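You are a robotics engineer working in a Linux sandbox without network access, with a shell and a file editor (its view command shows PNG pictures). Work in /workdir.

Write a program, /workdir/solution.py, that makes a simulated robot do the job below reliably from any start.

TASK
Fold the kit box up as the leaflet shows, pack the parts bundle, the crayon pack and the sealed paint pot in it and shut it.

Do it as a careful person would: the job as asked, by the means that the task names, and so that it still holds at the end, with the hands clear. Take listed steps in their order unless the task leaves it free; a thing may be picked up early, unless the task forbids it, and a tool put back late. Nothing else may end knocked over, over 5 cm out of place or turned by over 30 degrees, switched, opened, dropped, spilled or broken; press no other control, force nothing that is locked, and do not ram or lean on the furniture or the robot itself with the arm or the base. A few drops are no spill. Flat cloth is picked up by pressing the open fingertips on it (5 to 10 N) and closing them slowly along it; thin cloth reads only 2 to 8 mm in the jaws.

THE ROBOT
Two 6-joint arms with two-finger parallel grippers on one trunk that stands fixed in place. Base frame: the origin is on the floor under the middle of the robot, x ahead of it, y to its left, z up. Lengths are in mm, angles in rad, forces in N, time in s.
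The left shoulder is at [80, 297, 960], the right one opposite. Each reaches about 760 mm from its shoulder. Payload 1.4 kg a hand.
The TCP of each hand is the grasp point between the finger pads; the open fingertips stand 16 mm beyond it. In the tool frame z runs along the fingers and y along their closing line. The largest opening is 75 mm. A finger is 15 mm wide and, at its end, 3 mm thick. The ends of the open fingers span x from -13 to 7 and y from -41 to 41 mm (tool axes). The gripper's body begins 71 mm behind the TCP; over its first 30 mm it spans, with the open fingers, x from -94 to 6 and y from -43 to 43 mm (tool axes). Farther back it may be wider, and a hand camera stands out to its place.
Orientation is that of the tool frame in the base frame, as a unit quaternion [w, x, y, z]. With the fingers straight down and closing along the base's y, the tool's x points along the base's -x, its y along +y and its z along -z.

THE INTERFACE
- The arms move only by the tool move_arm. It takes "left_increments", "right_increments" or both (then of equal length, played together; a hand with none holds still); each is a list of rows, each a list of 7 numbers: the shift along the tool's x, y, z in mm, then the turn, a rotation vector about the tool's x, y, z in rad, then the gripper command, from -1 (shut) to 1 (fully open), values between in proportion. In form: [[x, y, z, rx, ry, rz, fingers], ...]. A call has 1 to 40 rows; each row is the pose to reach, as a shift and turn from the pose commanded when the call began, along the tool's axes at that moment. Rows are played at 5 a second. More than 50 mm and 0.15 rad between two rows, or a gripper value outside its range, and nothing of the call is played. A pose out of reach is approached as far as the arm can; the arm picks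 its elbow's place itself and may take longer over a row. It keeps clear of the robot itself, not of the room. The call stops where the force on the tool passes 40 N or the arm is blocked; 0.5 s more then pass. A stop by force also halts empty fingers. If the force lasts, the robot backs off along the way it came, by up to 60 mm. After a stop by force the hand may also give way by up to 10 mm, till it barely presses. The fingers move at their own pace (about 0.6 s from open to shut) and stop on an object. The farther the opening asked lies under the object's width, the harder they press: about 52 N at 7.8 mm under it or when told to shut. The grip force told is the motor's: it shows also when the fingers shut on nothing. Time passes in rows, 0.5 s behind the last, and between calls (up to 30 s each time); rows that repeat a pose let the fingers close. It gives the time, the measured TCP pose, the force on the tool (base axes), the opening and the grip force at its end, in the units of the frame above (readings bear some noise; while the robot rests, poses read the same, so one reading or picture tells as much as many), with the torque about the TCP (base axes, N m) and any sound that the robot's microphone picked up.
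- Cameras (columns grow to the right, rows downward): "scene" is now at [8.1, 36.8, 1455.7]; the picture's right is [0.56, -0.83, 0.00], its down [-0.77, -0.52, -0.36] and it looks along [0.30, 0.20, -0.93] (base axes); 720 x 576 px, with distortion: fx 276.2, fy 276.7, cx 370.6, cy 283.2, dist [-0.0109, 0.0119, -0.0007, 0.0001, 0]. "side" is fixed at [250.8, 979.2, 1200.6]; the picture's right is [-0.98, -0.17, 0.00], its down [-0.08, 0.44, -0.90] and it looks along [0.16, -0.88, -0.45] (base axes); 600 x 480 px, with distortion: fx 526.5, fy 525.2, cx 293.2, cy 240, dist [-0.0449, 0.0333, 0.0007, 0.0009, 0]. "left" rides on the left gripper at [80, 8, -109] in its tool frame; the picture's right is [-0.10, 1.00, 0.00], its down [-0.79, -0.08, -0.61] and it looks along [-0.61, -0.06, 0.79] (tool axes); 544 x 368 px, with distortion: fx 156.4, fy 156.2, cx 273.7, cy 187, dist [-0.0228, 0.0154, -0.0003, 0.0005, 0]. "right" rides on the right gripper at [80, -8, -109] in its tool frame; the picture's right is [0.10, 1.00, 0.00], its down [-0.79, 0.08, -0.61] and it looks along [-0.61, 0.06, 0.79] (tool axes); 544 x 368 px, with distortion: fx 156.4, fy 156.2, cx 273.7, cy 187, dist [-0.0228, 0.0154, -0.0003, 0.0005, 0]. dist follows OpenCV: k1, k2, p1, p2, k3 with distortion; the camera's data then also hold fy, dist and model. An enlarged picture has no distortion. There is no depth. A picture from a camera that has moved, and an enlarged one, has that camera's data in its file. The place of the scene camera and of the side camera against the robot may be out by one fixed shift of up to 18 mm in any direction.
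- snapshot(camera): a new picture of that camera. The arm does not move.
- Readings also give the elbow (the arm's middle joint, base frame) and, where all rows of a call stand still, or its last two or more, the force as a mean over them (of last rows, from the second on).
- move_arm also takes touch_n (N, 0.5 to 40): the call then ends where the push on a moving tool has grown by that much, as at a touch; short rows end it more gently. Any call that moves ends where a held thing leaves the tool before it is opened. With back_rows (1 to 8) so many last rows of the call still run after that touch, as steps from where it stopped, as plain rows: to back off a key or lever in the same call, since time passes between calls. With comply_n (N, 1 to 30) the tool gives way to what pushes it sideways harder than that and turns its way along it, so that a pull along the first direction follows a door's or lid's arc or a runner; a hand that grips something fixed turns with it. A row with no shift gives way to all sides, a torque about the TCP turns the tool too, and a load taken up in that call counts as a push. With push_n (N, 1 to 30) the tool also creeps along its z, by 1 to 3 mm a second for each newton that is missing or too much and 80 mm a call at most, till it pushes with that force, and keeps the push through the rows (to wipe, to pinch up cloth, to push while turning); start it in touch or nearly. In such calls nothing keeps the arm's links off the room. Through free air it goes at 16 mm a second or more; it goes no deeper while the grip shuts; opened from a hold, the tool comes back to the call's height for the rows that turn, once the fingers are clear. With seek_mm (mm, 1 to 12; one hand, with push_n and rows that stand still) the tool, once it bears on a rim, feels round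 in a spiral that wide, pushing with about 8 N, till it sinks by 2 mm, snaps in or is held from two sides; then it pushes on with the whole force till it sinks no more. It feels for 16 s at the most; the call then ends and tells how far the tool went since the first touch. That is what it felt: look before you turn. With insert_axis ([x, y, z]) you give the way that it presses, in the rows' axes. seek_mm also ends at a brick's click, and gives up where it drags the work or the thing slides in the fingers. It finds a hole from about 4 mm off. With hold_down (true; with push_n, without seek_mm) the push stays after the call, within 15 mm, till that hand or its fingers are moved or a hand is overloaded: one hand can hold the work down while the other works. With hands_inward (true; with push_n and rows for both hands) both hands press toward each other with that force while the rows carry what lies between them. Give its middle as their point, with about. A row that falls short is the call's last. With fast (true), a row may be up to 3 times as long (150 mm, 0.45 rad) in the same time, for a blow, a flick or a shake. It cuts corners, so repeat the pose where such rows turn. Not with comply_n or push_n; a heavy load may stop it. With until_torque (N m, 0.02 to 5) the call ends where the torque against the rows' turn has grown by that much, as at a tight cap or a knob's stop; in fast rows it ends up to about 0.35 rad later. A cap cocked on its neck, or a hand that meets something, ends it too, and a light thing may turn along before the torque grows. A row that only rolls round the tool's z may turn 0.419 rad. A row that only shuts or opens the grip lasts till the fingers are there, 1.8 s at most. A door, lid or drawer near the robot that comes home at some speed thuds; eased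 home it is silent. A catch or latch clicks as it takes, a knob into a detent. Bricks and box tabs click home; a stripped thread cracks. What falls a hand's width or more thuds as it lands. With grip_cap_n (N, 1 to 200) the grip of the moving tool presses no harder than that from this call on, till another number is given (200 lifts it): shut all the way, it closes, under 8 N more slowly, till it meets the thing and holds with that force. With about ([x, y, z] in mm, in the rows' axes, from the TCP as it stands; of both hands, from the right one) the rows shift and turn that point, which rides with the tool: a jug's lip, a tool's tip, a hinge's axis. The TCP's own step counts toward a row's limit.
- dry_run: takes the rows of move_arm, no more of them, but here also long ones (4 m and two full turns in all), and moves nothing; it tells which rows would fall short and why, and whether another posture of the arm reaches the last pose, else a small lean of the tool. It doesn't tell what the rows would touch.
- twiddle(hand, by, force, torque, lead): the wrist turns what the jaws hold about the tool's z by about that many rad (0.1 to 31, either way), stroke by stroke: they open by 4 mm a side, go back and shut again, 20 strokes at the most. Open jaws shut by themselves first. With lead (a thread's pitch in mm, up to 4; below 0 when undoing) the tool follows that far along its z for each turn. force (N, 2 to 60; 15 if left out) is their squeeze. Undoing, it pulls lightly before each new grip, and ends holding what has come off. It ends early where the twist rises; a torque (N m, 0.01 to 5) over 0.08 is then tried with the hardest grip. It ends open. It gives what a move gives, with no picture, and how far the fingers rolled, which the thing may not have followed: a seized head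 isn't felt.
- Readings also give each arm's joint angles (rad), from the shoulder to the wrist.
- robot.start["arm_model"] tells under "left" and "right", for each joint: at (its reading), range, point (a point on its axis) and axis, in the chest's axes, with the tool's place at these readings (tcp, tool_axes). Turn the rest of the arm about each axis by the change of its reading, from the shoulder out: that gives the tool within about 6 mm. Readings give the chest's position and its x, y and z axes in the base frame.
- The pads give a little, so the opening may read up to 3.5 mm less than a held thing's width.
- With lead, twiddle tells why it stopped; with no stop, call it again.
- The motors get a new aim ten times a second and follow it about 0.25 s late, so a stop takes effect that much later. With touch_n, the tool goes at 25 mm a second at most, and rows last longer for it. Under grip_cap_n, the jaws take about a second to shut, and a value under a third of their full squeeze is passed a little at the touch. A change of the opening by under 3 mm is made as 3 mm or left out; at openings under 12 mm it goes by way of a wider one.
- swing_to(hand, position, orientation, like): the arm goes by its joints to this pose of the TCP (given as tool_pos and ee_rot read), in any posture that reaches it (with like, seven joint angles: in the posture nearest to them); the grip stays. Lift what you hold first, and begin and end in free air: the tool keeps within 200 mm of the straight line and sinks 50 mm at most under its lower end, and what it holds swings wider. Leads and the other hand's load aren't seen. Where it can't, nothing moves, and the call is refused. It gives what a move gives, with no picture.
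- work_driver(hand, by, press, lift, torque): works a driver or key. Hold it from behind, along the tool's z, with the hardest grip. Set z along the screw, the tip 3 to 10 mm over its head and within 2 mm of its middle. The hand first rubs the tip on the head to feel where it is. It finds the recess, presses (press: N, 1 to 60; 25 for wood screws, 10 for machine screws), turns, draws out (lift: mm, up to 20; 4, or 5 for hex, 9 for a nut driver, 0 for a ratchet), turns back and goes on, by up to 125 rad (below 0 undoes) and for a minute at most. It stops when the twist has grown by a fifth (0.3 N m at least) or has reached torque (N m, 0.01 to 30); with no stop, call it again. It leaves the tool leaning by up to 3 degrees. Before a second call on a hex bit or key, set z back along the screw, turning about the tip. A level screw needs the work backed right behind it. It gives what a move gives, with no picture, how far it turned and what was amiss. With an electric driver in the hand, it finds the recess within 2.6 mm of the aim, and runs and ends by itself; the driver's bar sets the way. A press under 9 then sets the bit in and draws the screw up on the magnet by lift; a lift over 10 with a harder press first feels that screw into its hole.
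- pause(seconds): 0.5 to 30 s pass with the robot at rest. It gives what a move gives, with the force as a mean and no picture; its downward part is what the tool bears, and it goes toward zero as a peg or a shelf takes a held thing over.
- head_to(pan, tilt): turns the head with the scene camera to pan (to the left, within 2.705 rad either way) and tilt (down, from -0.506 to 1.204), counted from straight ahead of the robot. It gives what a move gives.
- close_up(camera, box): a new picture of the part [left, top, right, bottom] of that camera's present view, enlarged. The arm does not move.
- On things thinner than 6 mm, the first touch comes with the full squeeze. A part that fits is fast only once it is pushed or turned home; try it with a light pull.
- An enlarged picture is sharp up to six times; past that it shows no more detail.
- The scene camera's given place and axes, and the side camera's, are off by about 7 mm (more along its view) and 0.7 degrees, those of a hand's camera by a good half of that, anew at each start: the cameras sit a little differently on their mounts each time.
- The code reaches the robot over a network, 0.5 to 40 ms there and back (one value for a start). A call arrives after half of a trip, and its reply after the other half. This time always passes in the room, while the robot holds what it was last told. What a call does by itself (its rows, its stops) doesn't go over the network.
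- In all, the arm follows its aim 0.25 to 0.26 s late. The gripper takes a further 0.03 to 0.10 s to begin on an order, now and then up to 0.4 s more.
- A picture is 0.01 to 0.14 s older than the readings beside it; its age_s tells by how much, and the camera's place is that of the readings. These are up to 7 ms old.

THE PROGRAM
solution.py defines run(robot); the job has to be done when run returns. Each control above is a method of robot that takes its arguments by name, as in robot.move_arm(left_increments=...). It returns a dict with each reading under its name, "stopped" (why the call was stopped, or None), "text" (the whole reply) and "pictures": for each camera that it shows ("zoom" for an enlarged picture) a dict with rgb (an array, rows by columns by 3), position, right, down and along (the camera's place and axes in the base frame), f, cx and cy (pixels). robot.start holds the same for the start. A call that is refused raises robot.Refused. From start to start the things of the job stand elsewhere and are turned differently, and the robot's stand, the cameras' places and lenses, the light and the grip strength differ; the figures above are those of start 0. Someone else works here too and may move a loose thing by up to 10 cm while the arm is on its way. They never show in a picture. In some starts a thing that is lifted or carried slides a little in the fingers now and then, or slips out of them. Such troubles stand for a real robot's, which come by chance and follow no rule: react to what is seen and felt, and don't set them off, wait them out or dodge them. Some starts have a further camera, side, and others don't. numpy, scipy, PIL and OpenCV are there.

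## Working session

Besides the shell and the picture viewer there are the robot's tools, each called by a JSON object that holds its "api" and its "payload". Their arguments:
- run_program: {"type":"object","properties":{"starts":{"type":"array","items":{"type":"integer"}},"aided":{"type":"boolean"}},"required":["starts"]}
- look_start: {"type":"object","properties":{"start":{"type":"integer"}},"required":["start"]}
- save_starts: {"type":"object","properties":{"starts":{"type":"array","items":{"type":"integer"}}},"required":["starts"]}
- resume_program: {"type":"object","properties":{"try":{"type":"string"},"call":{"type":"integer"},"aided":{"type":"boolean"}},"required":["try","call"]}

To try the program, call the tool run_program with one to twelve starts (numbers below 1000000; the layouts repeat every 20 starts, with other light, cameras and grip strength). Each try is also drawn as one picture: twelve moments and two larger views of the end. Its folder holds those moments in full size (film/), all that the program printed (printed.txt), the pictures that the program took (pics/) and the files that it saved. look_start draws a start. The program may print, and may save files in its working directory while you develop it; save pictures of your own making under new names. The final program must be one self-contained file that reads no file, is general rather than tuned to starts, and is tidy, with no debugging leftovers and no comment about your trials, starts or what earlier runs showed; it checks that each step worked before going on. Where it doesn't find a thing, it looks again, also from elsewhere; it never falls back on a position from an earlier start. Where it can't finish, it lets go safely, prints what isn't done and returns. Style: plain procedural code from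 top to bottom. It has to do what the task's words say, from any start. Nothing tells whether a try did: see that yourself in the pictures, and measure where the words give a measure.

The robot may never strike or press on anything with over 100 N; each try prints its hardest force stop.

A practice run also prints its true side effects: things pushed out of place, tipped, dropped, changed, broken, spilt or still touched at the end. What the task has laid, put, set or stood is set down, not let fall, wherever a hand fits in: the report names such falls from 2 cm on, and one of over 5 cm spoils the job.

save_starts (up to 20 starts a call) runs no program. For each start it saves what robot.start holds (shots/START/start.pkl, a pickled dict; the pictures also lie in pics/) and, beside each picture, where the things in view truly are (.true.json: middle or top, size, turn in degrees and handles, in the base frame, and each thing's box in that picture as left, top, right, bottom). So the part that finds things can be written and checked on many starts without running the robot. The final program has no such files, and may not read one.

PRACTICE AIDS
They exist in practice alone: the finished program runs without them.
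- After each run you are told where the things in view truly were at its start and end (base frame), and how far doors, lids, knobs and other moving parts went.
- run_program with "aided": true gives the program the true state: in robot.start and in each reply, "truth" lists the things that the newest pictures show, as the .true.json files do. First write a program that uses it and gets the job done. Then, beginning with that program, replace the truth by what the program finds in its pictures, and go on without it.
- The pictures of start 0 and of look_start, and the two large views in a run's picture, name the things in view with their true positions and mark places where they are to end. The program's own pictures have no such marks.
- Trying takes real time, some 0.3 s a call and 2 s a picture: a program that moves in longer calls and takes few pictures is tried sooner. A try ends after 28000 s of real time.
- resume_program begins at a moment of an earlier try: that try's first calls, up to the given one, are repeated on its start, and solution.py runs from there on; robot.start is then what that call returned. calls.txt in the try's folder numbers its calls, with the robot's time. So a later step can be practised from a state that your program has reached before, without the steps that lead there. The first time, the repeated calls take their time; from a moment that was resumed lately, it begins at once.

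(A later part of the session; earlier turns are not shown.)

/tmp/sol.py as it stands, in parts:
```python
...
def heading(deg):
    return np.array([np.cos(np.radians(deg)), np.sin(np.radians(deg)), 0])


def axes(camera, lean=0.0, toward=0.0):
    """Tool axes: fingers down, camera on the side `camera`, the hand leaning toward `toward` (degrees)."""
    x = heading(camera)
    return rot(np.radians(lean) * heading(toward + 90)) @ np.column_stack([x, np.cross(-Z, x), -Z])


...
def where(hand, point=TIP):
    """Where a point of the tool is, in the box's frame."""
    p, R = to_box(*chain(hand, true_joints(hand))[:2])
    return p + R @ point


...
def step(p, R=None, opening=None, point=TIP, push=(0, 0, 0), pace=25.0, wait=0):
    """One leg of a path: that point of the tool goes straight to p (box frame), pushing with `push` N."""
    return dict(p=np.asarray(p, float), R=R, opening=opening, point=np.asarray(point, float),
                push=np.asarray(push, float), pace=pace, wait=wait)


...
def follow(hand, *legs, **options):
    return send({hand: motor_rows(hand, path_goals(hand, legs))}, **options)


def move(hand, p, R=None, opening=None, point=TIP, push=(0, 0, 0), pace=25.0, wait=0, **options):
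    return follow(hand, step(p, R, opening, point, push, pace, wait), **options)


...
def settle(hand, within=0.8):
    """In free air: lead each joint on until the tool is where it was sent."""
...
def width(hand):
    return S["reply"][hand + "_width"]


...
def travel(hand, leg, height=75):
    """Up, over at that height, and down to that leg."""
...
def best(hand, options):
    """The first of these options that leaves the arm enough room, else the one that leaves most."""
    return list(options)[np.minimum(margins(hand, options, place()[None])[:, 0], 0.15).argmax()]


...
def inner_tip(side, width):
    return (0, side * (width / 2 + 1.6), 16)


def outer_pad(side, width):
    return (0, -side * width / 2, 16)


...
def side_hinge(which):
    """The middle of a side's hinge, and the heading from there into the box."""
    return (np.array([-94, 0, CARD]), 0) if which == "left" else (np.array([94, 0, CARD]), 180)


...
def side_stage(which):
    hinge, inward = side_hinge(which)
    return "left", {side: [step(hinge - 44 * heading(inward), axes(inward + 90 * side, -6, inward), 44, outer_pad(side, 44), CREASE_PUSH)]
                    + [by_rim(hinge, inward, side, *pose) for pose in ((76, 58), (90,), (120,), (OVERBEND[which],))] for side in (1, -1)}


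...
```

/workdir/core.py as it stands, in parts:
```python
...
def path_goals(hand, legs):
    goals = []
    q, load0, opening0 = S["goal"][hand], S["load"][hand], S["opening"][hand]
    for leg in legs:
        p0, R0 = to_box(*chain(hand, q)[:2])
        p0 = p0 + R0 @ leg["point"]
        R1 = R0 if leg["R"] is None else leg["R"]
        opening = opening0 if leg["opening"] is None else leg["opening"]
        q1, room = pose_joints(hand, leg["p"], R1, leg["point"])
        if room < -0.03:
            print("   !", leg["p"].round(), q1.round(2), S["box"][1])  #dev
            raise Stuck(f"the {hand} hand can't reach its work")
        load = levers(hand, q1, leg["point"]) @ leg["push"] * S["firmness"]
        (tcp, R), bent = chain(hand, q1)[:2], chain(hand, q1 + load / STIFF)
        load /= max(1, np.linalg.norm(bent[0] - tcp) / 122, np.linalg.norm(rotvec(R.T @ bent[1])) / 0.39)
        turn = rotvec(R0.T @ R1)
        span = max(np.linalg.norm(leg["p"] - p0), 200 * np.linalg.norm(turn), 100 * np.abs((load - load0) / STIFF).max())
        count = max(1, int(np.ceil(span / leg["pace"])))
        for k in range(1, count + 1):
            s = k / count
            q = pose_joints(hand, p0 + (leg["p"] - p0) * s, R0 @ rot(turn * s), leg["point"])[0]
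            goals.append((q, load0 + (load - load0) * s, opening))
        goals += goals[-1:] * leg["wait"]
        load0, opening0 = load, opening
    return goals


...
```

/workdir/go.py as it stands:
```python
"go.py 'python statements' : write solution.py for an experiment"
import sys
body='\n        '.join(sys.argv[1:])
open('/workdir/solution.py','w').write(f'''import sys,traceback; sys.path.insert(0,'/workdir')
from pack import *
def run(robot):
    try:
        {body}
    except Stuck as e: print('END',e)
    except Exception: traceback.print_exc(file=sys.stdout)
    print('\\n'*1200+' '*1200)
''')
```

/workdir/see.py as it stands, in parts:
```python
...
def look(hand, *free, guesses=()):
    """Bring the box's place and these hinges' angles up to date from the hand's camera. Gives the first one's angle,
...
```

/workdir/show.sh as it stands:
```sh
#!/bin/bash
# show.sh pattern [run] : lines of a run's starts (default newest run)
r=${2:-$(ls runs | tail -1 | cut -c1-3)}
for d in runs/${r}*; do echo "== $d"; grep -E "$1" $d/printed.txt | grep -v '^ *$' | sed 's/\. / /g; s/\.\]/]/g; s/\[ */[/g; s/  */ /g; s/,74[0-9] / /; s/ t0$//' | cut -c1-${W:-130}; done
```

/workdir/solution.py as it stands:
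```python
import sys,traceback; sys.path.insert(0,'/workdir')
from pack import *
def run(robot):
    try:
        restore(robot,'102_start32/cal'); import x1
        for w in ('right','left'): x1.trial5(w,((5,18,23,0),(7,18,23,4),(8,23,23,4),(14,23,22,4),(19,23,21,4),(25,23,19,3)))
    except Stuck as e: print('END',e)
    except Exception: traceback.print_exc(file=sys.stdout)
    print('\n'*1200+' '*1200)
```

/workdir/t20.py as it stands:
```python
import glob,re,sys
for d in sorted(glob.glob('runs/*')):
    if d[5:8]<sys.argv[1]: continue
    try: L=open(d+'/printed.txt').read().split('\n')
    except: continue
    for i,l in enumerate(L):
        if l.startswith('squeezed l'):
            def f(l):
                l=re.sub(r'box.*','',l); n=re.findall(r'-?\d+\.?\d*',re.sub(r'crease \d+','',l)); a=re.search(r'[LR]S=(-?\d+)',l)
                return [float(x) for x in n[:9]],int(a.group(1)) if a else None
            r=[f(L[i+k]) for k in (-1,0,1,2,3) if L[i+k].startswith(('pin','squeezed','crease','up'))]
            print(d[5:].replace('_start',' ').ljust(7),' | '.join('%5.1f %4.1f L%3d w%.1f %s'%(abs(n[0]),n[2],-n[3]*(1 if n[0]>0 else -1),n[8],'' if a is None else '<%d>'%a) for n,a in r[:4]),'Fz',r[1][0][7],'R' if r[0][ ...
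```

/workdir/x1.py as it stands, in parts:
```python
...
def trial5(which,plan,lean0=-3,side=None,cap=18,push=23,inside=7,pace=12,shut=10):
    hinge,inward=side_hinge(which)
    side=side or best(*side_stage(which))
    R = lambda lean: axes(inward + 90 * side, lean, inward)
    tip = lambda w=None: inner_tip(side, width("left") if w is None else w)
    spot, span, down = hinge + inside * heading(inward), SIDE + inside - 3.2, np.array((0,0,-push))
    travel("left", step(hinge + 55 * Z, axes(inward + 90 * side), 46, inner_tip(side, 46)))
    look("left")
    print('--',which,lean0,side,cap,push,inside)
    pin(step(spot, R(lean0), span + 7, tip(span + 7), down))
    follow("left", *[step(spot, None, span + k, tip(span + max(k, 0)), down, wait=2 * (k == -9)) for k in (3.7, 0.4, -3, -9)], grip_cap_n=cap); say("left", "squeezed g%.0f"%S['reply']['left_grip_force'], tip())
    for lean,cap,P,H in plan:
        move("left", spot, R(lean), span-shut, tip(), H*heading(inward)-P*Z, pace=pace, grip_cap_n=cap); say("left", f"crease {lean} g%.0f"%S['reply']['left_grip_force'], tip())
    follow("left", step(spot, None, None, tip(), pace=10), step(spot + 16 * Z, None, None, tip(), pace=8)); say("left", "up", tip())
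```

```bash
cd /workdir; for r in 089 090 091 092 093 094 095; do python3 t20.py $r 2>/dev/null; done | cut -c1-140
```

```text
094 0    88.1  3.0 L -4 w45.6  |  91.0  2.6 L -3 w39.0  |  89.2  1.4 L 24 w33.8 <28> |  89.7  1.7 L 35 w32.4 <40> Fz 22.0 R 16
094 0    90.1  4.3 L -3 w46.2  |  89.7  4.2 L -3 w42.6  |  89.7  3.5 L 24 w36.8 <30> |  92.0  2.7 L 36 w33.2 <40> Fz 23.0 L 40
094 2    90.1  1.1 L -2 w45.8  |  90.1  1.6 L -3 w40.2  |  92.7  1.7 L 24 w34.2 <28> |  92.5  1.8 L 36 w32.5 <40> Fz 22.0 R 15
094 2    90.9  2.8 L -3 w46.1  |  91.0  2.5 L -3 w39.8  |  92.0  1.9 L 24 w31.8 <6> |  91.9  1.2 L 36 w29.1  Fz 22.0 L None
094 2    90.0  2.8 L -3 w45.4  |  89.7  2.9 L -3 w39.7  |  92.2  1.9 L 24 w34.1 <28> |  92.5  2.0 L 36 w32.6 <40> Fz 22.0 L 15
102 24   89.7  1.7 L -3 w46.2  |  88.6  2.4 L -3 w39.5  |  94.1  2.2 L 23 w29.0 <4> |  93.2 -0.4 L 36 w28.3  Fz 21.0 R 6
102 24   89.3  1.6 L -3 w46.2  |  88.9  2.1 L -3 w38.8  |  91.1  1.6 L 23 w33.6 <30> |  91.2  0.5 L 36 w32.9 <43> Fz 21.0 R 43
102 24   90.7  2.9 L -2 w45.8  |  90.5  2.7 L -2 w38.8  |  95.3  3.7 L 24 w32.5 <29> |  94.3  3.9 L 37 w32.5 <41> Fz 21.0 L 16
102 27   88.3 -0.9 L -3 w46.1  |  88.8 -0.6 L -3 w39.6  |  88.2  0.1 L 23 w31.0 <4> |  86.5 -1.3 L 34 w30.6  Fz 20.0 R None
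102 27   89.3 -0.8 L -3 w46.1  |  89.6  0.0 L -3 w37.8 <6> |  89.0 -1.0 L 23 w33.8 <29> |  88.2 -0.5 L 34 w33.5 <41> Fz 20.0 R 17
102 27   89.4  1.7 L -3 w46.1  |  90.4  1.3 L -3 w40.0  |  91.7  0.1 L 23 w30.2 <6> |  90.6 -0.6 L 36 w29.9  Fz 22.0 L None
102 27   91.9  1.2 L -3 w46.1  |  90.7  1.2 L -3 w38.2  |  92.4  0.4 L 24 w33.8 <28> |  91.5 -0.9 L 36 w33.5 <40> Fz 20.0 L 15
102 32   88.8  1.2 L -3 w46.1  |  89.7  1.9 L -3 w38.9  |  84.6  0.0 L 23 w31.0  |  84.5 -0.3 L 35 w31.0  Fz 23.0 R None
102 32   90.9  1.8 L -3 w46.1  |  90.8  1.6 L -3 w36.7  |  85.8  0.1 L 23 w28.8  |  85.0 -0.5 L 35 w28.8  Fz 22.0 R None
102 32   88.2  1.3 L -3 w45.7  |  89.1  2.1 L -3 w38.5  |  84.3  0.3 L 22 w31.0  |  83.1 -0.6 L 35 w31.0  Fz 21.0 R None
102 32   90.2  1.5 L -3 w46.1  |  89.8  1.2 L -3 w37.4  |  85.9  0.2 L 23 w29.5  |  85.4 -0.3 L 35 w29.5  Fz 22.0 R None
102 32   89.1  1.9 L -3 w46.1  |  89.8  1.7 L -2 w38.9  |  84.9 -0.2 L 22 w29.5  |  85.1  0.1 L 35 w29.5  Fz 21.0 R None
094 0    88.1  3.0 L -4 w45.6  |  91.0  2.6 L -3 w39.0  |  89.2  1.4 L 24 w33.8 <28> |  89.7  1.7 L 35 w32.4 <40> Fz 22.0 R 16
094 0    90.1  4.3 L -3 w46.2  |  89.7  4.2 L -3 w42.6  |  89.7  3.5 L 24 w36.8 <30> |  92.0  2.7 L 36 w33.2 <40> Fz 23.0 L 40
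094 2    90.1  1.1 L -2 w45.8  |  90.1  1.6 L -3 w40.2  |  92.7  1.7 L 24 w34.2 <28> |  92.5  1.8 L 36 w32.5 <40> Fz 22.0 R 15
094 2    90.9  2.8 L -3 w46.1  |  91.0  2.5 L -3 w39.8  |  92.0  1.9 L 24 w31.8 <6> |  91.9  1.2 L 36 w29.1  Fz 22.0 L None
094 2    90.0  2.8 L -3 w45.4  |  89.7  2.9 L -3 w39.7  |  92.2  1.9 L 24 w34.1 <28> |  92.5  2.0 L 36 w32.6 <40> Fz 22.0 L 15
102 24   89.7  1.7 L -3 w46.2  |  88.6  2.4 L -3 w39.5  |  94.1  2.2 L 23 w29.0 <4> |  93.2 -0.4 L 36 w28.3  Fz 21.0 R 6
102 24   89.3  1.6 L -3 w46.2  |  88.9  2.1 L -3 w38.8  |  91.1  1.6 L 23 w33.6 <30> |  91.2  0.5 L 36 w32.9 <43> Fz 21.0 R 43
102 24   90.7  2.9 L -2 w45.8  |  90.5  2.7 L -2 w38.8  |  95.3  3.7 L 24 w32.5 <29> |  94.3  3.9 L 37 w32.5 <41> Fz 21.0 L 16
102 27   88.3 -0.9 L -3 w46.1  |  88.8 -0.6 L -3 w39.6  |  88.2  0.1 L 23 w31.0 <4> |  86.5 -1.3 L 34 w30.6  Fz 20.0 R None
102 27   89.3 -0.8 L -3 w46.1  |  89.6  0.0 L -3 w37.8 <6> |  89.0 -1.0 L 23 w33.8 <29> |  88.2 -0.5 L 34 w33.5 <41> Fz 20.0 R 17
102 27   89.4  1.7 L -3 w46.1  |  90.4  1.3 L -3 w40.0  |  91.7  0.1 L 23 w30.2 <6> |  90.6 -0.6 L 36 w29.9  Fz 22.0 L None
102 27   91.9  1.2 L -3 w46.1  |  90.7  1.2 L -3 w38.2  |  92.4  0.4 L 24 w33.8 <28> |  91.5 -0.9 L 36 w33.5 <40> Fz 20.0 L 15
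102 32   88.8  1.2 L -3 w46.1  |  89.7  1.9 L -3 w38.9  |  84.6  0.0 L 23 w31.0  |  84.5 -0.3 L 35 w31.0  Fz 23.0 R None
102 32   90.9  1.8 L -3 w46.1  |  90.8  1.6 L -3 w36.7  |  85.8  0.1 L 23 w28.8  |  85.0 -0.5 L 35 w28.8  Fz 22.0 R None
102 32   88.2  1.3 L -3 w45.7  |  89.1  2.1 L -3 w38.5  |  84.3  0.3 L 22 w31.0  |  83.1 -0.6 L 35 w31.0  Fz 21.0 R None
102 32   90.2  1.5 L -3 w46.1  |  89.8  1.2 L -3 w37.4  |  85.9  0.2 L 23 w29.5  |  85.4 -0.3 L 35 w29.5  Fz 22.0 R None
102 32   89.1  1.9 L -3 w46.1  |  89.8  1.7 L -2 w38.9  |  84.9 -0.2 L 22 w29.5  |  85.1  0.1 L 35 w29.5  Fz 21.0 R None
094 0    88.1  3.0 L -4 w45.6  |  91.0  2.6 L -3 w39.0  |  89.2  1.4 L 24 w33.8 <28> |  89.7  1.7 L 35 w32.4 <40> Fz 22.0 R 16
094 0    90.1  4.3 L -3 w46.2  |  89.7  4.2 L -3 w42.6  |  89.7  3.5 L 24 w36.8 <30> |  92.0  2.7 L 36 w33.2 <40> Fz 23.0 L 40
094 2    90.1  1.1 L -2 w45.8  |  90.1  1.6 L -3 w40.2  |  92.7  1.7 L 24 w34.2 <28> |  92.5  1.8 L 36 w32.5 <40> Fz 22.0 R 15
094 2    90.9  2.8 L -3 w46.1  |  91.0  2.5 L -3 w39.8  |  92.0  1.9 L 24 w31.8 <6> |  91.9  1.2 L 36 w29.1  Fz 22.0 L None
094 2    90.0  2.8 L -3 w45.4  |  89.7  2.9 L -3 w39.7  |  92.2  1.9 L 24 w34.1 <28> |  92.5  2.0 L 36 w32.6 <40> Fz 22.0 L 15
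102 24   89.7  1.7 L -3 w46.2  |  88.6  2.4 L -3 w39.5  |  94.1  2.2 L 23 w29.0 <4> |  93.2 -0.4 L 36 w28.3  Fz 21.0 R 6
102 24   89.3  1.6 L -3 w46.2  |  88.9  2.1 L -3 w38.8  |  91.1  1.6 L 23 w33.6 <30> |  91.2  0.5 L 36 w32.9 <43> Fz 21.0 R 43
102 24   90.7  2.9 L -2 w45.8  |  90.5  2.7 L -2 w38.8  |  95.3  3.7 L 24 w32.5 <29> |  94.3  3.9 L 37 w32.5 <41> Fz 21.0 L 16
102 27   88.3 -0.9 L -3 w46.1  |  88.8 -0.6 L -3 w39.6  |  88.2  0.1 L 23 w31.0 <4> |  86.5 -1.3 L 34 w30.6  Fz 20.0 R None
102 27   89.3 -0.8 L -3 w46.1  |  89.6  0.0 L -3 w37.8 <6> |  89.0 -1.0 L 23 w33.8 <29> |  88.2 -0.5 L 34 w33.5 <41> Fz 20.0 R 17
102 27   89.4  1.7 L -3 w46.1  |  90.4  1.3 L -3 w40.0  |  91.7  0.1 L 23 w30.2 <6> |  90.6 -0.6 L 36 w29.9  Fz 22.0 L None
102 27   91.9  1.2 L -3 w46.1  |  90.7  1.2 L -3 w38.2  |  92.4  0.4 L 24 w33.8 <28> |  91.5 -0.9 L 36 w33.5 <40> Fz 20.0 L 15
102 32   88.8  1.2 L -3 w46.1  |  89.7  1.9 L -3 w38.9  |  84.6  0.0 L 23 w31.0  |  84.5 -0.3 L 35 w31.0  Fz 23.0 R None
102 32   90.9  1.8 L -3 w46.1  |  90.8  1.6 L -3 w36.7  |  85.8  0.1 L 23 w28.8  |  85.0 -0.5 L 35 w28.8  Fz 22.0 R None
102 32   88.2  1.3 L -3 w45.7  |  89.1  2.1 L -3 w38.5  |  84.3  0.3 L 22 w31.0  |  83.1 -0.6 L 35 w31.0  Fz 21.0 R None
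102 32   90.2  1.5 L -3 w46.1  |  89.8  1.2 L -3 w37.4  |  85.9  0.2 L 23 w29.5  |  85.4 -0.3 L 35 w29.5  Fz 22.0 R None
102 32   89.1  1.9 L -3 w46.1  |  89.8  1.7 L -2 w38.9  |  84.9 -0.2 L 22 w29.5  |  85.1  0.1 L 35 w29.5  Fz 21.0 R None
094 0    88.1  3.0 L -4 w45.6  |  91.0  2.6 L -3 w39.0  |  89.2  1.4 L 24 w33.8 <28> |  89.7  1.7 L 35 w32.4 <40> Fz 22.0 R 16
094 0    90.1  4.3 L -3 w46.2  |  89.7  4.2 L -3 w42.6  |  89.7  3.5 L 24 w36.8 <30> |  92.0  2.7 L 36 w33.2 <40> Fz 23.0 L 40
094 2    90.1  1.1 L -2 w45.8  |  90.1  1.6 L -3 w40.2  |  92.7  1.7 L 24 w34.2 <28> |  92.5  1.8 L 36 w32.5 <40> Fz 22.0 R 15
094 2    90.9  2.8 L -3 w46.1  |  91.0  2.5 L -3 w39.8  |  92.0  1.9 L 24 w31.8 <6> |  91.9  1.2 L 36 w29.1  Fz 22.0 L None
094 2    90.0  2.8 L -3 w45.4  |  89.7  2.9 L -3 w39.7  |  92.2  1.9 L 24 w34.1 <28> |  92.5  2.0 L 36 w32.6 <40> Fz 22.0 L 15
102 24   89.7  1.7 L -3 w46.2  |  88.6  2.4 L -3 w39.5  |  94.1  2.2 L 23 w29.0 <4> |  93.2 -0.4 L 36 w28.3  Fz 21.0 R 6
102 24   89.3  1.6 L -3 w46.2  |  88.9  2.1 L -3 w38.8  |  91.1  1.6 L 23 w33.6 <30> |  91.2  0.5 L 36 w32.9 <43> Fz 21.0 R 43
102 24   90.7  2.9 L -2 w45.8  |  90.5  2.7 L -2 w38.8  |  95.3  3.7 L 24 w32.5 <29> |  94.3  3.9 L 37 w32.5 <41> Fz 21.0 L 16
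102 27   88.3 -0.9 L -3 w46.1  |  88.8 -0.6 L -3 w39.6  |  88.2  0.1 L 23 w31.0 <4> |  86.5 -1.3 L 34 w30.6  Fz 20.0 R None
102 27   89.3 -0.8 L -3 w46.1  |  89.6  0.0 L -3 w37.8 <6> |  89.0 -1.0 L 23 w33.8 <29> |  88.2 -0.5 L 34 w33.5 <41> Fz 20.0 R 17
102 27   89.4  1.7 L -3 w46.1  |  90.4  1.3 L -3 w40.0  |  91.7  0.1 L 23 w30.2 <6> |  90.6 -0.6 L 36 w29.9  Fz 22.0 L None
102 27   91.9  1.2 L -3 w46.1  |  90.7  1.2 L -3 w38.2  |  92.4  0.4 L 24 w33.8 <28> |  91.5 -0.9 L 36 w33.5 <40> Fz 20.0 L 15
102 32   88.8  1.2 L -3 w46.1  |  89.7  1.9 L -3 w38.9  |  84.6  0.0 L 23 w31.0  |  84.5 -0.3 L 35 w31.0  Fz 23.0 R None
102 32   90.9  1.8 L -3 w46.1  |  90.8  1.6 L -3 w36.7  |  85.8  0.1 L 23 w28.8  |  85.0 -0.5 L 35 w28.8  Fz 22.0 R None
102 32   88.2  1.3 L -3 w45.7  |  89.1  2.1 L -3 w38.5  |  84.3  0.3 L 22 w31.0  |  83.1 -0.6 L 35 w31.0  Fz 21.0 R None
102 32   90.2  1.5 L -3 w46.1  |  89.8  1.2 L -3 w37.4  |  85.9  0.2 L 23 w29.5  |  85.4 -0.3 L 35 w29.5  Fz 22.0 R None
102 32   89.1  1.9 L -3 w46.1  |  89.8  1.7 L -2 w38.9  |  84.9 -0.2 L 22 w29.5  |  85.1  0.1 L 35 w29.5  Fz 21.0 R None
094 0    88.1  3.0 L -4 w45.6  |  91.0  2.6 L -3 w39.0  |  89.2  1.4 L 24 w33.8 <28> |  89.7  1.7 L 35 w32.4 <40> Fz 22.0 R 16
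094 0    90.1  4.3 L -3 w46.2  |  89.7  4.2 L -3 w42.6  |  89.7  3.5 L 24 w36.8 <30> |  92.0  2.7 L 36 w33.2 <40> Fz 23.0 L 40
094 2    90.1  1.1 L -2 w45.8  |  90.1  1.6 L -3 w40.2  |  92.7  1.7 L 24 w34.2 <28> |  92.5  1.8 L 36 w32.5 <40> Fz 22.0 R 15
094 2    90.9  2.8 L -3 w46.1  |  91.0  2.5 L -3 w39.8  |  92.0  1.9 L 24 w31.8 <6> |  91.9  1.2 L 36 w29.1  Fz 22.0 L None
094 2    90.0  2.8 L -3 w45.4  |  89.7  2.9 L -3 w39.7  |  92.2  1.9 L 24 w34.1 <28> |  92.5  2.0 L 36 w32.6 <40> Fz 22.0 L 15
102 24   89.7  1.7 L -3 w46.2  |  88.6  2.4 L -3 w39.5  |  94.1  2.2 L 23 w29.0 <4> |  93.2 -0.4 L 36 w28.3  Fz 21.0 R 6
102 24   89.3  1.6 L -3 w46.2  |  88.9  2.1 L -3 w38.8  |  91.1  1.6 L 23 w33.6 <30> |  91.2  0.5 L 36 w32.9 <43> Fz 21.0 R 43
102 24   90.7  2.9 L -2 w45.8  |  90.5  2.7 L -2 w38.8  |  95.3  3.7 L 24 w32.5 <29> |  94.3  3.9 L 37 w32.5 <41> Fz 21.0 L 16
102 27   88.3 -0.9 L -3 w46.1  |  88.8 -0.6 L -3 w39.6  |  88.2  0.1 L 23 w31.0 <4> |  86.5 -1.3 L 34 w30.6  Fz 20.0 R None
102 27   89.3 -0.8 L -3 w46.1  |  89.6  0.0 L -3 w37.8 <6> |  89.0 -1.0 L 23 w33.8 <29> |  88.2 -0.5 L 34 w33.5 <41> Fz 20.0 R 17
102 27   89.4  1.7 L -3 w46.1  |  90.4  1.3 L -3 w40.0  |  91.7  0.1 L 23 w30.2 <6> |  90.6 -0.6 L 36 w29.9  Fz 22.0 L None
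102 27   91.9  1.2 L -3 w46.1  |  90.7  1.2 L -3 w38.2  |  92.4  0.4 L 24 w33.8 <28> |  91.5 -0.9 L 36 w33.5 <40> Fz 20.0 L 15
102 32   88.8  1.2 L -3 w46.1  |  89.7  1.9 L -3 w38.9  |  84.6  0.0 L 23 w31.0  |  84.5 -0.3 L 35 w31.0  Fz 23.0 R None
102 32   90.9  1.8 L -3 w46.1  |  90.8  1.6 L -3 w36.7  |  85.8  0.1 L 23 w28.8  |  85.0 -0.5 L 35 w28.8  Fz 22.0 R None
102 32   88.2  1.3 L -3 w45.7  |  89.1  2.1 L -3 w38.5  |  84.3  0.3 L 22 w31.0  |  83.1 -0.6 L 35 w31.0  Fz 21.0 R None
102 32   90.2  1.5 L -3 w46.1  |  89.8  1.2 L -3 w37.4  |  85.9  0.2 L 23 w29.5  |  85.4 -0.3 L 35 w29.5  Fz 22.0 R None
102 32   89.1  1.9 L -3 w46.1  |  89.8  1.7 L -2 w38.9  |  84.9 -0.2 L 22 w29.5  |  85.1  0.1 L 35 w29.5  Fz 21.0 R None
094 0    88.1  3.0 L -4 w45.6  |  91.0  2.6 L -3 w39.0  |  89.2  1.4 L 24 w33.8 <28> |  89.7  1.7 L 35 w32.4 <40> Fz 22.0 R 16
094 0    90.1  4.3 L -3 w46.2  |  89.7  4.2 L -3 w42.6  |  89.7  3.5 L 24 w36.8 <30> |  92.0  2.7 L 36 w33.2 <40> Fz 23.0 L 40
094 2    90.1  1.1 L -2 w45.8  |  90.1  1.6 L -3 w40.2  |  92.7  1.7 L 24 w34.2 <28> |  92.5  1.8 L 36 w32.5 <40> Fz 22.0 R 15
094 2    90.9  2.8 L -3 w46.1  |  91.0  2.5 L -3 w39.8  |  92.0  1.9 L 24 w31.8 <6> |  91.9  1.2 L 36 w29.1  Fz 22.0 L None
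094 2    90.0  2.8 L -3 w45.4  |  89.7  2.9 L -3 w39.7  |  92.2  1.9 L 24 w34.1 <28> |  92.5  2.0 L 36 w32.6 <40> Fz 22.0 L 15
102 24   89.7  1.7 L -3 w46.2  |  88.6  2.4 L -3 w39.5  |  94.1  2.2 L 23 w29.0 <4> |  93.2 -0.4 L 36 w28.3  Fz 21.0 R 6
102 24   89.3  1.6 L -3 w46.2  |  88.9  2.1 L -3 w38.8  |  91.1  1.6 L 23 w33.6 <30> |  91.2  0.5 L 36 w32.9 <43> Fz 21.0 R 43
102 24   90.7  2.9 L -2 w45.8  |  90.5  2.7 L -2 w38.8  |  95.3  3.7 L 24 w32.5 <29> |  94.3  3.9 L 37 w32.5 <41> Fz 21.0 L 16
102 27   88.3 -0.9 L -3 w46.1  |  88.8 -0.6 L -3 w39.6  |  88.2  0.1 L 23 w31.0 <4> |  86.5 -1.3 L 34 w30.6  Fz 20.0 R None
102 27   89.3 -0.8 L -3 w46.1  |  89.6  0.0 L -3 w37.8 <6> |  89.0 -1.0 L 23 w33.8 <29> |  88.2 -0.5 L 34 w33.5 <41> Fz 20.0 R 17
102 27   89.4  1.7 L -3 w46.1  |  90.4  1.3 L -3 w40.0  |  91.7  0.1 L 23 w30.2 <6> |  90.6 -0.6 L 36 w29.9  Fz 22.0 L None
102 27   91.9  1.2 L -3 w46.1  |  90.7  1.2 L -3 w38.2  |  92.4  0.4 L 24 w33.8 <28> |  91.5 -0.9 L 36 w33.5 <40> Fz 20.0 L 15
102 32   88.8  1.2 L -3 w46.1  |  89.7  1.9 L -3 w38.9  |  84.6  0.0 L 23 w31.0  |  84.5 -0.3 L 35 w31.0  Fz 23.0 R None
102 32   90.9  1.8 L -3 w46.1  |  90.8  1.6 L -3 w36.7  |  85.8  0.1 L 23 w28.8  |  85.0 -0.5 L 35 w28.8  Fz 22.0 R None
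102 32   88.2  1.3 L -3 w45.7  |  89.1  2.1 L -3 w38.5  |  84.3  0.3 L 22 w31.0  |  83.1 -0.6 L 35 w31.0  Fz 21.0 R None
102 32   90.2  1.5 L -3 w46.1  |  89.8  1.2 L -3 w37.4  |  85.9  0.2 L 23 w29.5  |  85.4 -0.3 L 35 w29.5  Fz 22.0 R None
102 32   89.1  1.9 L -3 w46.1  |  89.8  1.7 L -2 w38.9  |  84.9 -0.2 L 22 w29.5  |  85.1  0.1 L 35 w29.5  Fz 21.0 R None
102 24   89.7  1.7 L -3 w46.2  |  88.6  2.4 L -3 w39.5  |  94.1  2.2 L 23 w29.0 <4> |  93.2 -0.4 L 36 w28.3  Fz 21.0 R 6
102 24   89.3  1.6 L -3 w46.2  |  88.9  2.1 L -3 w38.8  |  91.1  1.6 L 23 w33.6 <30> |  91.2  0.5 L 36 w32.9 <43> Fz 21.0 R 43
102 24   90.7  2.9 L -2 w45.8  |  90.5  2.7 L -2 w38.8  |  95.3  3.7 L 24 w32.5 <29> |  94.3  3.9 L 37 w32.5 <41> Fz 21.0 L 16
102 27   88.3 -0.9 L -3 w46.1  |  88.8 -0.6 L -3 w39.6  |  88.2  0.1 L 23 w31.0 <4> |  86.5 -1.3 L 34 w30.6  Fz 20.0 R None
102 27   89.3 -0.8 L -3 w46.1  |  89.6  0.0 L -3 w37.8 <6> |  89.0 -1.0 L 23 w33.8 <29> |  88.2 -0.5 L 34 w33.5 <41> Fz 20.0 R 17
102 27   89.4  1.7 L -3 w46.1  |  90.4  1.3 L -3 w40.0  |  91.7  0.1 L 23 w30.2 <6> |  90.6 -0.6 L 36 w29.9  Fz 22.0 L None
102 27   91.9  1.2 L -3 w46.1  |  90.7  1.2 L -3 w38.2  |  92.4  0.4 L 24 w33.8 <28> |  91.5 -0.9 L 36 w33.5 <40> Fz 20.0 L 15
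102 32   88.8  1.2 L -3 w46.1  |  89.7  1.9 L -3 w38.9  |  84.6  0.0 L 23 w31.0  |  84.5 -0.3 L 35 w31.0  Fz 23.0 R None
102 32   90.9  1.8 L -3 w46.1  |  90.8  1.6 L -3 w36.7  |  85.8  0.1 L 23 w28.8  |  85.0 -0.5 L 35 w28.8  Fz 22.0 R None
102 32   88.2  1.3 L -3 w45.7  |  89.1  2.1 L -3 w38.5  |  84.3  0.3 L 22 w31.0  |  83.1 -0.6 L 35 w31.0  Fz 21.0 R None
102 32   90.2  1.5 L -3 w46.1  |  89.8  1.2 L -3 w37.4  |  85.9  0.2 L 23 w29.5  |  85.4 -0.3 L 35 w29.5  Fz 22.0 R None
102 32   89.1  1.9 L -3 w46.1  |  89.8  1.7 L -2 w38.9  |  84.9 -0.2 L 22 w29.5  |  85.1  0.1 L 35 w29.5  Fz 21.0 R None
```

```bash
cd /workdir; python3 go.py "restore(robot,'102_start32/cal'); import x1" "for w in ('right','left'): x1.trial5(w,((5,20,24,0),(7,20,23,6),(12,20,22,6),(17,20,21,6),(24,20,19,5)),cap=20,push=24,inside=9)"; sed -i 's/H\*heading(inward)-P\*Z, pace=pace, grip_cap_n=cap)/H*heading(inward)-P*Z, pace=pace)/' x1.py
```

```text
(no output)
```

{"api": "resume_program", "payload": {"try": "102_start32", "call": 36, "aided": true}}

```text
start 32: the program ran to its end; ended at 130 s after 34 calls; force stops 0; side effects: none; picture: runs/115_start32/film.png
truly, at the start (base frame, mm): kit box middle [363.0, 231.0, 741.0], turned 13.0 degrees; parts bundle middle [544.0, -62.0, 755.0], turned 130.0 degrees; kit box inside top [363.0, 233.0, 743.0], turned 13.0 degrees; crayon pack middle [605.0, -11.0, 755.0], turned 130.0 degrees; sealed paint pot middle [666.0, 41.0, 759.0], turned 130.0 degrees; kit box left side middle [253.0, 207.0, 741.0], turned to 0.0 degrees (shut 90.0, open 0.0); kit box back wall middle [342.0, 329.0, 741.0], turned to -0.0 degrees (shut 90.0, open 0.0); kit box left back ear middle [232.0, 304.0, 741.0], turned to 0.0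 degrees (shut 90.0, open 0.0); kit box front wall middle [385.0, 133.0, 741.0], turned to -0.0 degrees (shut 90.0, open 0.0); kit box inner wall middle [394.0, 91.0, 741.0], turned to 0.0 degrees (shut 90.0, open 0.0); kit box left front ear middle [276.0, 108.0, 741.0], turned to 0.0 degrees (shut 90.0, open 0.0); kit box wall top middle [390.0, 112.0, 741.0], turned to 0.0 degrees (shut 90.0, open 0.0); kit box right side middle [473.0, 255.0, 741.0], turned to 0.0 degrees (shut 90.0, open 0.0); kit box lid middle [321.0, 422.0, 741.0], turned to 0.0 degrees (shut 90.0, open 0.0); kit box left lid wing middle [219.0, 402.0, 741.0], turned to 0.0 degrees (shut 90.0, open 0.0); kit box right back ear middle [451.0, 352.0, 741.0], turned to 0.0 degrees (shut 90.0, open 0.0)
truly, at the end (base frame, mm): kit box middle [362.0, 231.0, 741.0], turned 13.0 degrees; parts bundle middle [544.0, -62.0, 755.0], turned 130.0 degrees; kit box inside top [362.0, 232.0, 743.0], turned 13.0 degrees; crayon pack middle [605.0, -11.0, 755.0], turned 130.0 degrees; sealed paint pot middle [666.0, 41.0, 759.0], turned 130.0 degrees; kit box left side middle [253.0, 206.0, 744.0], turned to 6.5 degrees (shut 90.0, open 0.0); kit box left front ear middle [275.0, 107.0, 744.0], turned to 0.3 degrees (shut 90.0, open 0.0); kit box left back ear middle [231.0, 303.0, 744.0], turned to 0.2 degrees (shut 90.0, open 0.0); kit box front wall middle [385.0, 133.0, 742.0], turned to 0.3 degrees (shut 90.0, open 0.0); kit box back wall middle [340.0, 328.0, 742.0], turned to 0.0 degrees (shut 90.0, open 0.0); kit box wall top middle [389.0, 111.0, 742.0], turned to -0.0 degrees (shut 90.0, open 0.0); kit box inner wall middle [394.0, 91.0, 742.0], turned to -0.0 degrees (shut 90.0, open 0.0);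 kit box left lid wing middle [218.0, 401.0, 742.0], turned to 0.0 degrees (shut 90.0, open 0.0); kit box right side middle [472.0, 256.0, 742.0], turned to 0.3 degrees (shut 90.0, open 0.0); kit box lid middle [319.0, 421.0, 742.0], turned to -0.0 degrees (shut 90.0, open 0.0); kit box right front ear middle [494.0, 157.0, 742.0], turned to 0.0 degrees (shut 90.0, open 0.0)
truly, parts that move: kit box left side turns from 90 (shut) to 0 (open) degrees: 0 at the start, 0 to 21.6 on the way, 6.5 at the end; kit box back wall turns from 90 (shut) to 0 (open) degrees: -0 at the start, -0 to 0.2 on the way, 0 at the end; kit box left back ear turns from 90 (shut) to 0 (open) degrees: 0 at the start, 0 to 0.2 on the way, 0.2 at the end; kit box front wall turns from 90 (shut) to 0 (open) degrees: -0 at the start, -0 to 0.3 on the way, 0.3 at the end; kit box inner wall turns from 90 (shut) to 0 (open) degrees: 0 at the start, 0 to 0 on the way, -0 at the end; kit box left front ear turns from 90 (shut) to 0 (open) degrees: 0 at the start, 0 to 0.3 on the way, 0.3 at the end; kit box wall top turns from 90 (shut) to 0 (open) degrees: 0 at the start, 0 to 0 on the way, -0 at the end; kit box right side turns from 90 (shut) to 0 (open) degrees: 0 at the start, 0 to 9.8 on the way, 0.3 at the end
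.] w32.0 LS=6
up l [-85.5  -2.7  19.5] lean [24.  1.] F [ 3. -2. -5.] w33.1  box 362,231,741 13 t0
```

```bash
cd /workdir; W=150 ./show.sh '.' | head -40
```

```text
== runs/115_start32
 look40 l [98] [1 0] 0.1 err [2 -1] 
-- right -3 1 20 24 9
pin l [86.6 2 2 ] lean [2 -1] F [2 -1 22] w50.0 box 363,231 13
squeezed g16 l [86.7 0.1 2.1] lean [2 -0] F [-1 1 21] w41.8 box 364,231 13
crease 5 g16 l [84.8 0.8 1.2] lean [-5 0] F [1 -1 23] w41.4 RS=10
crease 7 g0 l [77.3 1.7 0.4] lean [-5 0] F [7 -0 17] w34.6 RS=0 box 360,231 13
crease 12 g0 l [77.3 1.7 0.3] lean [-10 0] F [8 0 15] w34.6 
crease 17 g0 l [77.6 1.9 0.5] lean [-16 -0] F [6 1 15] w34.6 
crease 24 g0 l [76.6 2.2 -0.3] lean [-22 -0] F [6 1 14] w34.6 
up l [87.9 -1.5 22.6] lean [-24 0] F [-0 1 -3] w31.7 
 look58 l [85] [-5 1] -0.1 err [1 -1] 
-- left -3 1 20 24 9
pin l [-88.8 2.3 2.1] lean [-2 -0] F [-1 2 18] w50.0 
squeezed g16 l [-89.4 2.7 1.8] lean [-2 -1] F [-2 -2 23] w41.8 box 360,230 13
crease 5 g16 l [-88.7 1.3 2 ] lean [6 -1] F [-2 -1 23] w41.4 LS=10
crease 7 g16 l [-86.5 1.4 2.1] lean [7 -1] F [-9 -0 21] w41.4 
crease 12 g16 l [-85.7 1.2 2.2] lean [12 -0] F [-7 -1 21] w41.0 LS=18
crease 17 g10 l [-89.9 0.2 2.4] lean [18 -0] F [-4 -2 17] w35.3 LS=22 box 361,231 13
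crease 24 g0 l [-89.8 0.7 2.2] lean [25 0] F [-9 1 19] w32.0 LS=6
up l [-85.5 -2.7 19.5] lean [24 1] F [3 -2 -5] w33.1 box 362,231 13
```

```bash
cd /workdir; cat >> x1.py <<'E'
def trial6(which,leans=(10,17,24,34),side=None,cap=17,push=24,first=-2.2,last=1.8,inside=27,pace=12,n=8):
    hinge,inward=side_hinge(which)
    side=side or best(*side_stage(which))
    R = lambda lean: axes(inward + 90 * side, lean, inward)
    tip = lambda w=None: inner_tip(side, width("left") if w is None else w)
    spot, span, down = hinge + inside * heading(inward), SIDE + inside - 3.2, np.array((0,0,-push))
    travel("left", step(hinge + 55 * Z, axes(inward + 90 * side), 70, inner_tip(side, 46)))
    look("left")
    print('--',which,side,cap,push,inside)
    level=lambda w: -np.degrees(CARD/(w+3.3))
    follow("left", step(spot+5*Z, R(-1.5), span + 5, tip(span + 5),pace=12)); settle("left")
    follow("left", step(spot-2*Z, R(-1.5), span + 5, tip(span + 5),pace=3), step(spot, R(-1.5), span + 5, tip(span + 5),(0,0,-12),pace=5))
    follow("left", *[step(spot, None, span + k, tip(span + max(k, 0)), (0,0,-12), wait=2 * (k <0)) for k in (1.7, -2)], grip_cap_n=cap); say("left", "touched g%.0f"%S['reply']['left_grip_force'], tip())
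    w=width("left"); edge=where("left",outer_pad(side,w))*[1,1,0]; print(edge)
    at=lambda w,extra,**m: step(edge,R(level(w)+extra),w,outer_pad(side,w),down,**m)
    follow("left", at(w-2,first,pace=5,wait=1)); say("left", "rocked g%.0f"%S['reply']['left_grip_force'], tip())
    for k,(a,b) in enumerate(zip(np.linspace(w-2,36,n+1)[1:],np.linspace(first,last,n+1)[1:])):
        follow("left", at(a,b,pace=99)); say("left", "close %.0f %.1f g%.0f"%(a,b,S['reply']['left_grip_force']), tip())
        if width("left")>a+3.2: break
    spot=where("left",tip())*[1,1,0]+CARD*Z
    for lean in leans:
        move("left", spot, R(lean), 28, tip(), down, pace=pace); say("left", f"crease {lean} g%.0f"%S['reply']['left_grip_force'], tip())
    follow("left", step(spot, None, None, tip(), pace=10), step(spot + 16 * Z, None, None, tip(), pace=8)); say("left", "up", tip())
E
python3 go.py "restore(robot,'102_start32/cal'); import x1" "for w in ('right','left'): x1.trial6(w,leans=(8,14,22))"
```

```text
(no output)
```

{"api": "resume_program", "payload": {"try": "102_start32", "call": 36, "aided": true}}

```text
start 32: the program ran to its end; ended at 130 s after 44 calls; force stops 0; side effects: none; picture: runs/116_start32/film.png
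truly, at the start (base frame, mm): kit box middle [363.0, 231.0, 741.0], turned 13.0 degrees; parts bundle middle [544.0, -62.0, 755.0], turned 130.0 degrees; kit box inside top [363.0, 233.0, 743.0], turned 13.0 degrees; crayon pack middle [605.0, -11.0, 755.0], turned 130.0 degrees; sealed paint pot middle [666.0, 41.0, 759.0], turned 130.0 degrees; kit box left side middle [253.0, 207.0, 741.0], turned to 0.0 degrees (shut 90.0, open 0.0); kit box back wall middle [342.0, 329.0, 741.0], turned to -0.0 degrees (shut 90.0, open 0.0); kit box left back ear middle [232.0, 304.0, 741.0], turned to 0.0 degrees (shut 90.0, open 0.0); kit box front wall middle [385.0, 133.0, 741.0], turned to -0.0 degrees (shut 90.0, open 0.0); kit box inner wall middle [394.0, 91.0, 741.0], turned to 0.0 degrees (shut 90.0, open 0.0); kit box left front ear middle [276.0, 108.0, 741.0], turned to 0.0 degrees (shut 90.0, open 0.0); kit box wall top middle [390.0, 112.0, 741.0], turned to 0.0 degrees (shut 90.0, open 0.0); kit box right side middle [473.0, 255.0, 741.0], turned to 0.0 degrees (shut 90.0, open 0.0); kit box lid middle [321.0, 422.0, 741.0], turned to 0.0 degrees (shut 90.0, open 0.0); kit box left lid wing middle [219.0, 402.0, 741.0], turned to 0.0 degrees (shut 90.0, open 0.0); kit box right back ear middle [451.0, 352.0, 741.0], turned to 0.0 degrees (shut 90.0, open 0.0)
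truly, at the end (base frame, mm): kit box middle [363.0, 230.0, 741.0], turned 13.0 degrees; parts bundle middle [544.0, -62.0, 755.0], turned 130.0 degrees; kit box inside top [363.0, 232.0, 743.0], turned 13.0 degrees; crayon pack middle [605.0, -11.0, 755.0], turned 130.0 degrees; sealed paint pot middle [666.0, 41.0, 759.0], turned 130.0 degrees; kit box left side middle [253.0, 206.0, 742.0], turned to 0.3 degrees (shut 90.0, open 0.0); kit box left front ear middle [276.0, 107.0, 742.0], turned to 0.0 degrees (shut 90.0, open 0.0); kit box left back ear middle [232.0, 303.0, 742.0], turned to 0.2 degrees (shut 90.0, open 0.0); kit box front wall middle [385.0, 133.0, 742.0], turned to 0.1 degrees (shut 90.0, open 0.0); kit box back wall middle [341.0, 328.0, 742.0], turned to 0.1 degrees (shut 90.0, open 0.0); kit box wall top middle [390.0, 111.0, 742.0], turned to -0.0 degrees (shut 90.0, open 0.0); kit box inner wall middle [395.0, 90.0, 742.0], turned to -0.0 degrees (shut 90.0, open 0.0); kit box left lid wing middle [219.0, 401.0, 742.0], turned to 0.0 degrees (shut 90.0, open 0.0); kit box right side middle [473.0, 255.0, 742.0], turned to 0.2 degrees (shut 90.0, open 0.0); kit box lid middle [320.0, 421.0, 742.0], turned to -0.1 degrees (shut 90.0, open 0.0); kit box right front ear middle [495.0, 157.0, 742.0], turned to 0.0 degrees (shut 90.0, open 0.0)
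truly, parts that move: kit box left side turns from 90 (shut) to 0 (open) degrees: 0 at the start, 0 to 12.6 on the way, 0.3 at the end; kit box back wall turns from 90 (shut) to 0 (open) degrees: -0 at the start, -0 to 0.2 on the way, 0.1 at the end; kit box left back ear turns from 90 (shut) to 0 (open) degrees: 0 at the start, 0 to 0.2 on the way, 0.2 at the end; kit box front wall turns from 90 (shut) to 0 (open) degrees: -0 at the start, -0 to 0.1 on the way, 0.1 at the end; kit box inner wall turns from 90 (shut) to 0 (open) degrees: 0 at the start, 0 to 0 on the way, -0 at the end; kit box left front ear turns from 90 (shut) to 0 (open) degrees: 0 at the start, 0 to 0 on the way, 0 at the end; kit box wall top turns from 90 (shut) to 0 (open) degrees: 0 at the start, 0 to 0 on the way, -0 at the end; kit box right side turns from 90 (shut) to 0 (open) degrees: 0 at the start, 0 to 13.7 on the way, 0.2 at the end
an [22. -0.] F [-4.  0. 24.] w28.4 
up l [-85.   -1.9  18.5] lean [22.  0.] F [-0. -1. -3.] w29.5
```

```bash
cd /workdir; W=150 ./show.sh '.' | head -40
```

```text
== runs/116_start32
 look40 l [87] [2 1] 0.2 err [3 -1] 
-- right 1 17 24 27
touched g2 l [67.8 0.2 3 ] lean [1 -0] F [2 -0 10] w60.5 box 364,231 13
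[129.9 0.1 0 ]
rocked g0 l [68.2 3.6 4.2] lean [6 -1] F [-4 1 25] w57.2 
close 56 -1.7 g0 l [66.7 4 3.3] lean [6 -1] F [-1 0 26] w57.2 
close 53 -1.2 g0 l [70 4 2.6] lean [5 -1] F [2 -1 25] w54.0 
close 50 -0.7 g0 l [72.4 4.2 1.3] lean [5 -1] F [1 -1 24] w50.8 
close 47 -0.2 g0 l [75.7 4 0.8] lean [4 -1] F [-2 -1 25] w47.5 
close 44 0.3 g6 l [77.9 3.7 1 ] lean [4 -1] F [0 -0 24] w45.7 
close 42 0.8 g15 l [78.9 3.9 0.5] lean [4 -1] F [-1 -1 26] w44.6 
close 39 1.3 g16 l [80.2 3.7 0.2] lean [4 -1] F [1 -0 26] w43.6 
crease 8 g15 l [79.2 2.2 0.5] lean [-8 0] F [4 -0 20] w42.8 RS=14
crease 14 g0 l [79.4 3.1 0.2] lean [-13 -0] F [1 -0 20] w29.2 RS=0
crease 22 g0 l [78.2 3.5 -0.2] lean [-22 -0] F [6 -0 16] w28.8 
up l [80.4 1.6 19.8] lean [-22 0] F [-1 -0 -3] w29.5 
 look64 l [85] [-1 0] -0.1 err [1 -0] 
-- left 1 17 24 27
touched g12 l [-69.6 -0.3 2.2] lean [-1 -0] F [-3 1 14] w60.5 
[-131.7 -0.5 0 ]
rocked g0 l [-72.7 -2 4.8] lean [-5 1] F [2 0 20] w58.0 
close 56 -1.7 g0 l [-76.1 -1.3 3.9] lean [-4 1] F [1 1 20] w54.7 
close 53 -1.2 g0 l [-79.1 -1.7 3.4] lean [-4 1] F [0 2 23] w51.5 
close 50 -0.7 g0 l [-78.9 -1.8 2.9] lean [-4 0] F [-0 3 22] w51.5 
close 47 -0.2 g0 l [-82.3 -1.2 2.3] lean [-3 0] F [-1 3 24] w48.2 
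close 44 0.3 g10 l [-84.4 -1.5 2.2] lean [-3 0] F [-1 2 24] w46.1 
close 42 0.8 g11 l [-87 -1.5 2.1] lean [-3 -0] F [-1 1 23] w43.6 
close 39 1.3 g15 l [-87.8 -1.7 2.1] lean [-3 -0] F [-0 1 25] w42.8 
crease 8 g16 l [-87.4 -0.8 1.9] lean [8 -0] F [-3 0 22] w42.5 LS=13
crease 14 g0 l [-87.5 -1.8 2.2] lean [13 -0] F [-1 1 22] w29.2 LS=0 box 363,230 13
crease 22 g0 l [-87 -2 2.1] lean [22 -0] F [-4 0 24] w28.4 
up l [-85 -1.9 18.5] lean [22 0] F [-0 -1 -3] w29.5 
```

```bash
cd /workdir; python3 go.py "restore(robot,'102_start32/cal'); import x1" "for w in ('right','left'): x1.trial5(w,((5,0,28,1),(8,0,28,3),(12,0,28,3),(17,0,26,3),(24,0,22,3)),cap=23,push=28,inside=10,shut=15,lean0=-2.8)"; sed -i 's/for k in (3.7, 0.4, -3, -9)\], grip_cap_n=cap); say("left", "squeezed g%.0f"%S\[.reply.\]\[.left_grip_force.\], tip())\n    for lean,cap,P/XX/' x1.py; sed -i 's/bent\[0\] - tcp) \/ 122/bent[0] - tcp) \/ 120/' core.py
```

```text
(no output)
```

{"api": "resume_program", "payload": {"try": "102_start32", "call": 36, "aided": true}}

```text
start 32: the program ran to its end; ended at 95 s after 16 calls; force stops 0; side effects: none; picture: runs/117_start32/film.png
truly, at the start (base frame, mm): kit box middle [363.0, 231.0, 741.0], turned 13.0 degrees; parts bundle middle [544.0, -62.0, 755.0], turned 130.0 degrees; kit box inside top [363.0, 233.0, 743.0], turned 13.0 degrees; crayon pack middle [605.0, -11.0, 755.0], turned 130.0 degrees; sealed paint pot middle [666.0, 41.0, 759.0], turned 130.0 degrees; kit box left side middle [253.0, 207.0, 741.0], turned to 0.0 degrees (shut 90.0, open 0.0); kit box back wall middle [342.0, 329.0, 741.0], turned to -0.0 degrees (shut 90.0, open 0.0); kit box left back ear middle [232.0, 304.0, 741.0], turned to 0.0 degrees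 (shut 90.0, open 0.0); kit box front wall middle [385.0, 133.0, 741.0], turned to -0.0 degrees (shut 90.0, open 0.0); kit box inner wall middle [394.0, 91.0, 741.0], turned to 0.0 degrees (shut 90.0, open 0.0); kit box left front ear middle [276.0, 108.0, 741.0], turned to 0.0 degrees (shut 90.0, open 0.0); kit box wall top middle [390.0, 112.0, 741.0], turned to 0.0 degrees (shut 90.0, open 0.0); kit box right side middle [473.0, 255.0, 741.0], turned to 0.0 degrees (shut 90.0, open 0.0); kit box lid middle [321.0, 422.0, 741.0], turned to 0.0 degrees (shut 90.0, open 0.0); kit box left lid wing middle [219.0, 402.0, 741.0], turned to 0.0 degrees (shut 90.0, open 0.0); kit box right back ear middle [451.0, 352.0, 741.0], turned to 0.0 degrees (shut 90.0, open 0.0)
truly, at the end (base frame, mm): kit box middle [363.0, 230.0, 741.0], turned 13.0 degrees; parts bundle middle [544.0, -62.0, 755.0], turned 130.0 degrees; kit box inside top [363.0, 232.0, 743.0], turned 13.0 degrees; crayon pack middle [605.0, -11.0, 755.0], turned 130.0 degrees; sealed paint pot middle [666.0, 41.0, 759.0], turned 130.0 degrees; kit box right side middle [473.0, 255.0, 742.0], turned to 0.1 degrees (shut 90.0, open 0.0); kit box right back ear middle [451.0, 352.0, 742.0], turned to 0.4 degrees (shut 90.0, open 0.0); kit box right front ear middle [496.0, 157.0, 742.0], turned to 0.1 degrees (shut 90.0, open 0.0); kit box back wall middle [341.0, 328.0, 742.0], turned to 0.0 degrees (shut 90.0, open 0.0); kit box front wall middle [386.0, 133.0, 742.0], turned to 0.0 degrees (shut 90.0, open 0.0); kit box wall top middle [391.0, 111.0, 742.0], turned to -0.0 degrees (shut 90.0, open 0.0); kit box inner wall middle [396.0, 90.0, 742.0], turned to -0.0 degrees (shut 90.0, open 0.0); kit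 box right lid wing middle [420.0, 446.0, 742.0], turned to 0.0 degrees (shut 90.0, open 0.0); kit box left side middle [254.0, 205.0, 741.0], turned to -0.0 degrees (shut 90.0, open 0.0); kit box lid middle [320.0, 421.0, 742.0], turned to -0.0 degrees (shut 90.0, open 0.0); kit box left back ear middle [232.0, 302.0, 742.0], turned to 0.0 degrees (shut 90.0, open 0.0)
truly, parts that move: kit box left side turns from 90 (shut) to 0 (open) degrees: 0 at the start, 0 to 0 on the way, -0 at the end; kit box back wall turns from 90 (shut) to 0 (open) degrees: -0 at the start, -0 to 0.2 on the way, 0 at the end; kit box left back ear turns from 90 (shut) to 0 (open) degrees: 0 at the start, 0 to 0 on the way, 0 at the end; kit box front wall turns from 90 (shut) to 0 (open) degrees: -0 at the start, -0 to -0 on the way, 0 at the end; kit box inner wall turns from 90 (shut) to 0 (open) degrees: 0 at the start, 0 to 0 on the way, -0 at the end; kit box left front ear turns from 90 (shut) to 0 (open) degrees: 0 at the start, 0 to 0 on the way, -0 at the end; kit box wall top turns from 90 (shut) to 0 (open) degrees: 0 at the start, 0 to 0 on the way, -0 at the end; kit box right side turns from 90 (shut) to 0 (open) degrees: 0 at the start, 0 to 12.5 on the way, 0.1 at the end
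hand): the arm was blocked (hand on something outside); the commanded pose is now the measured one
```

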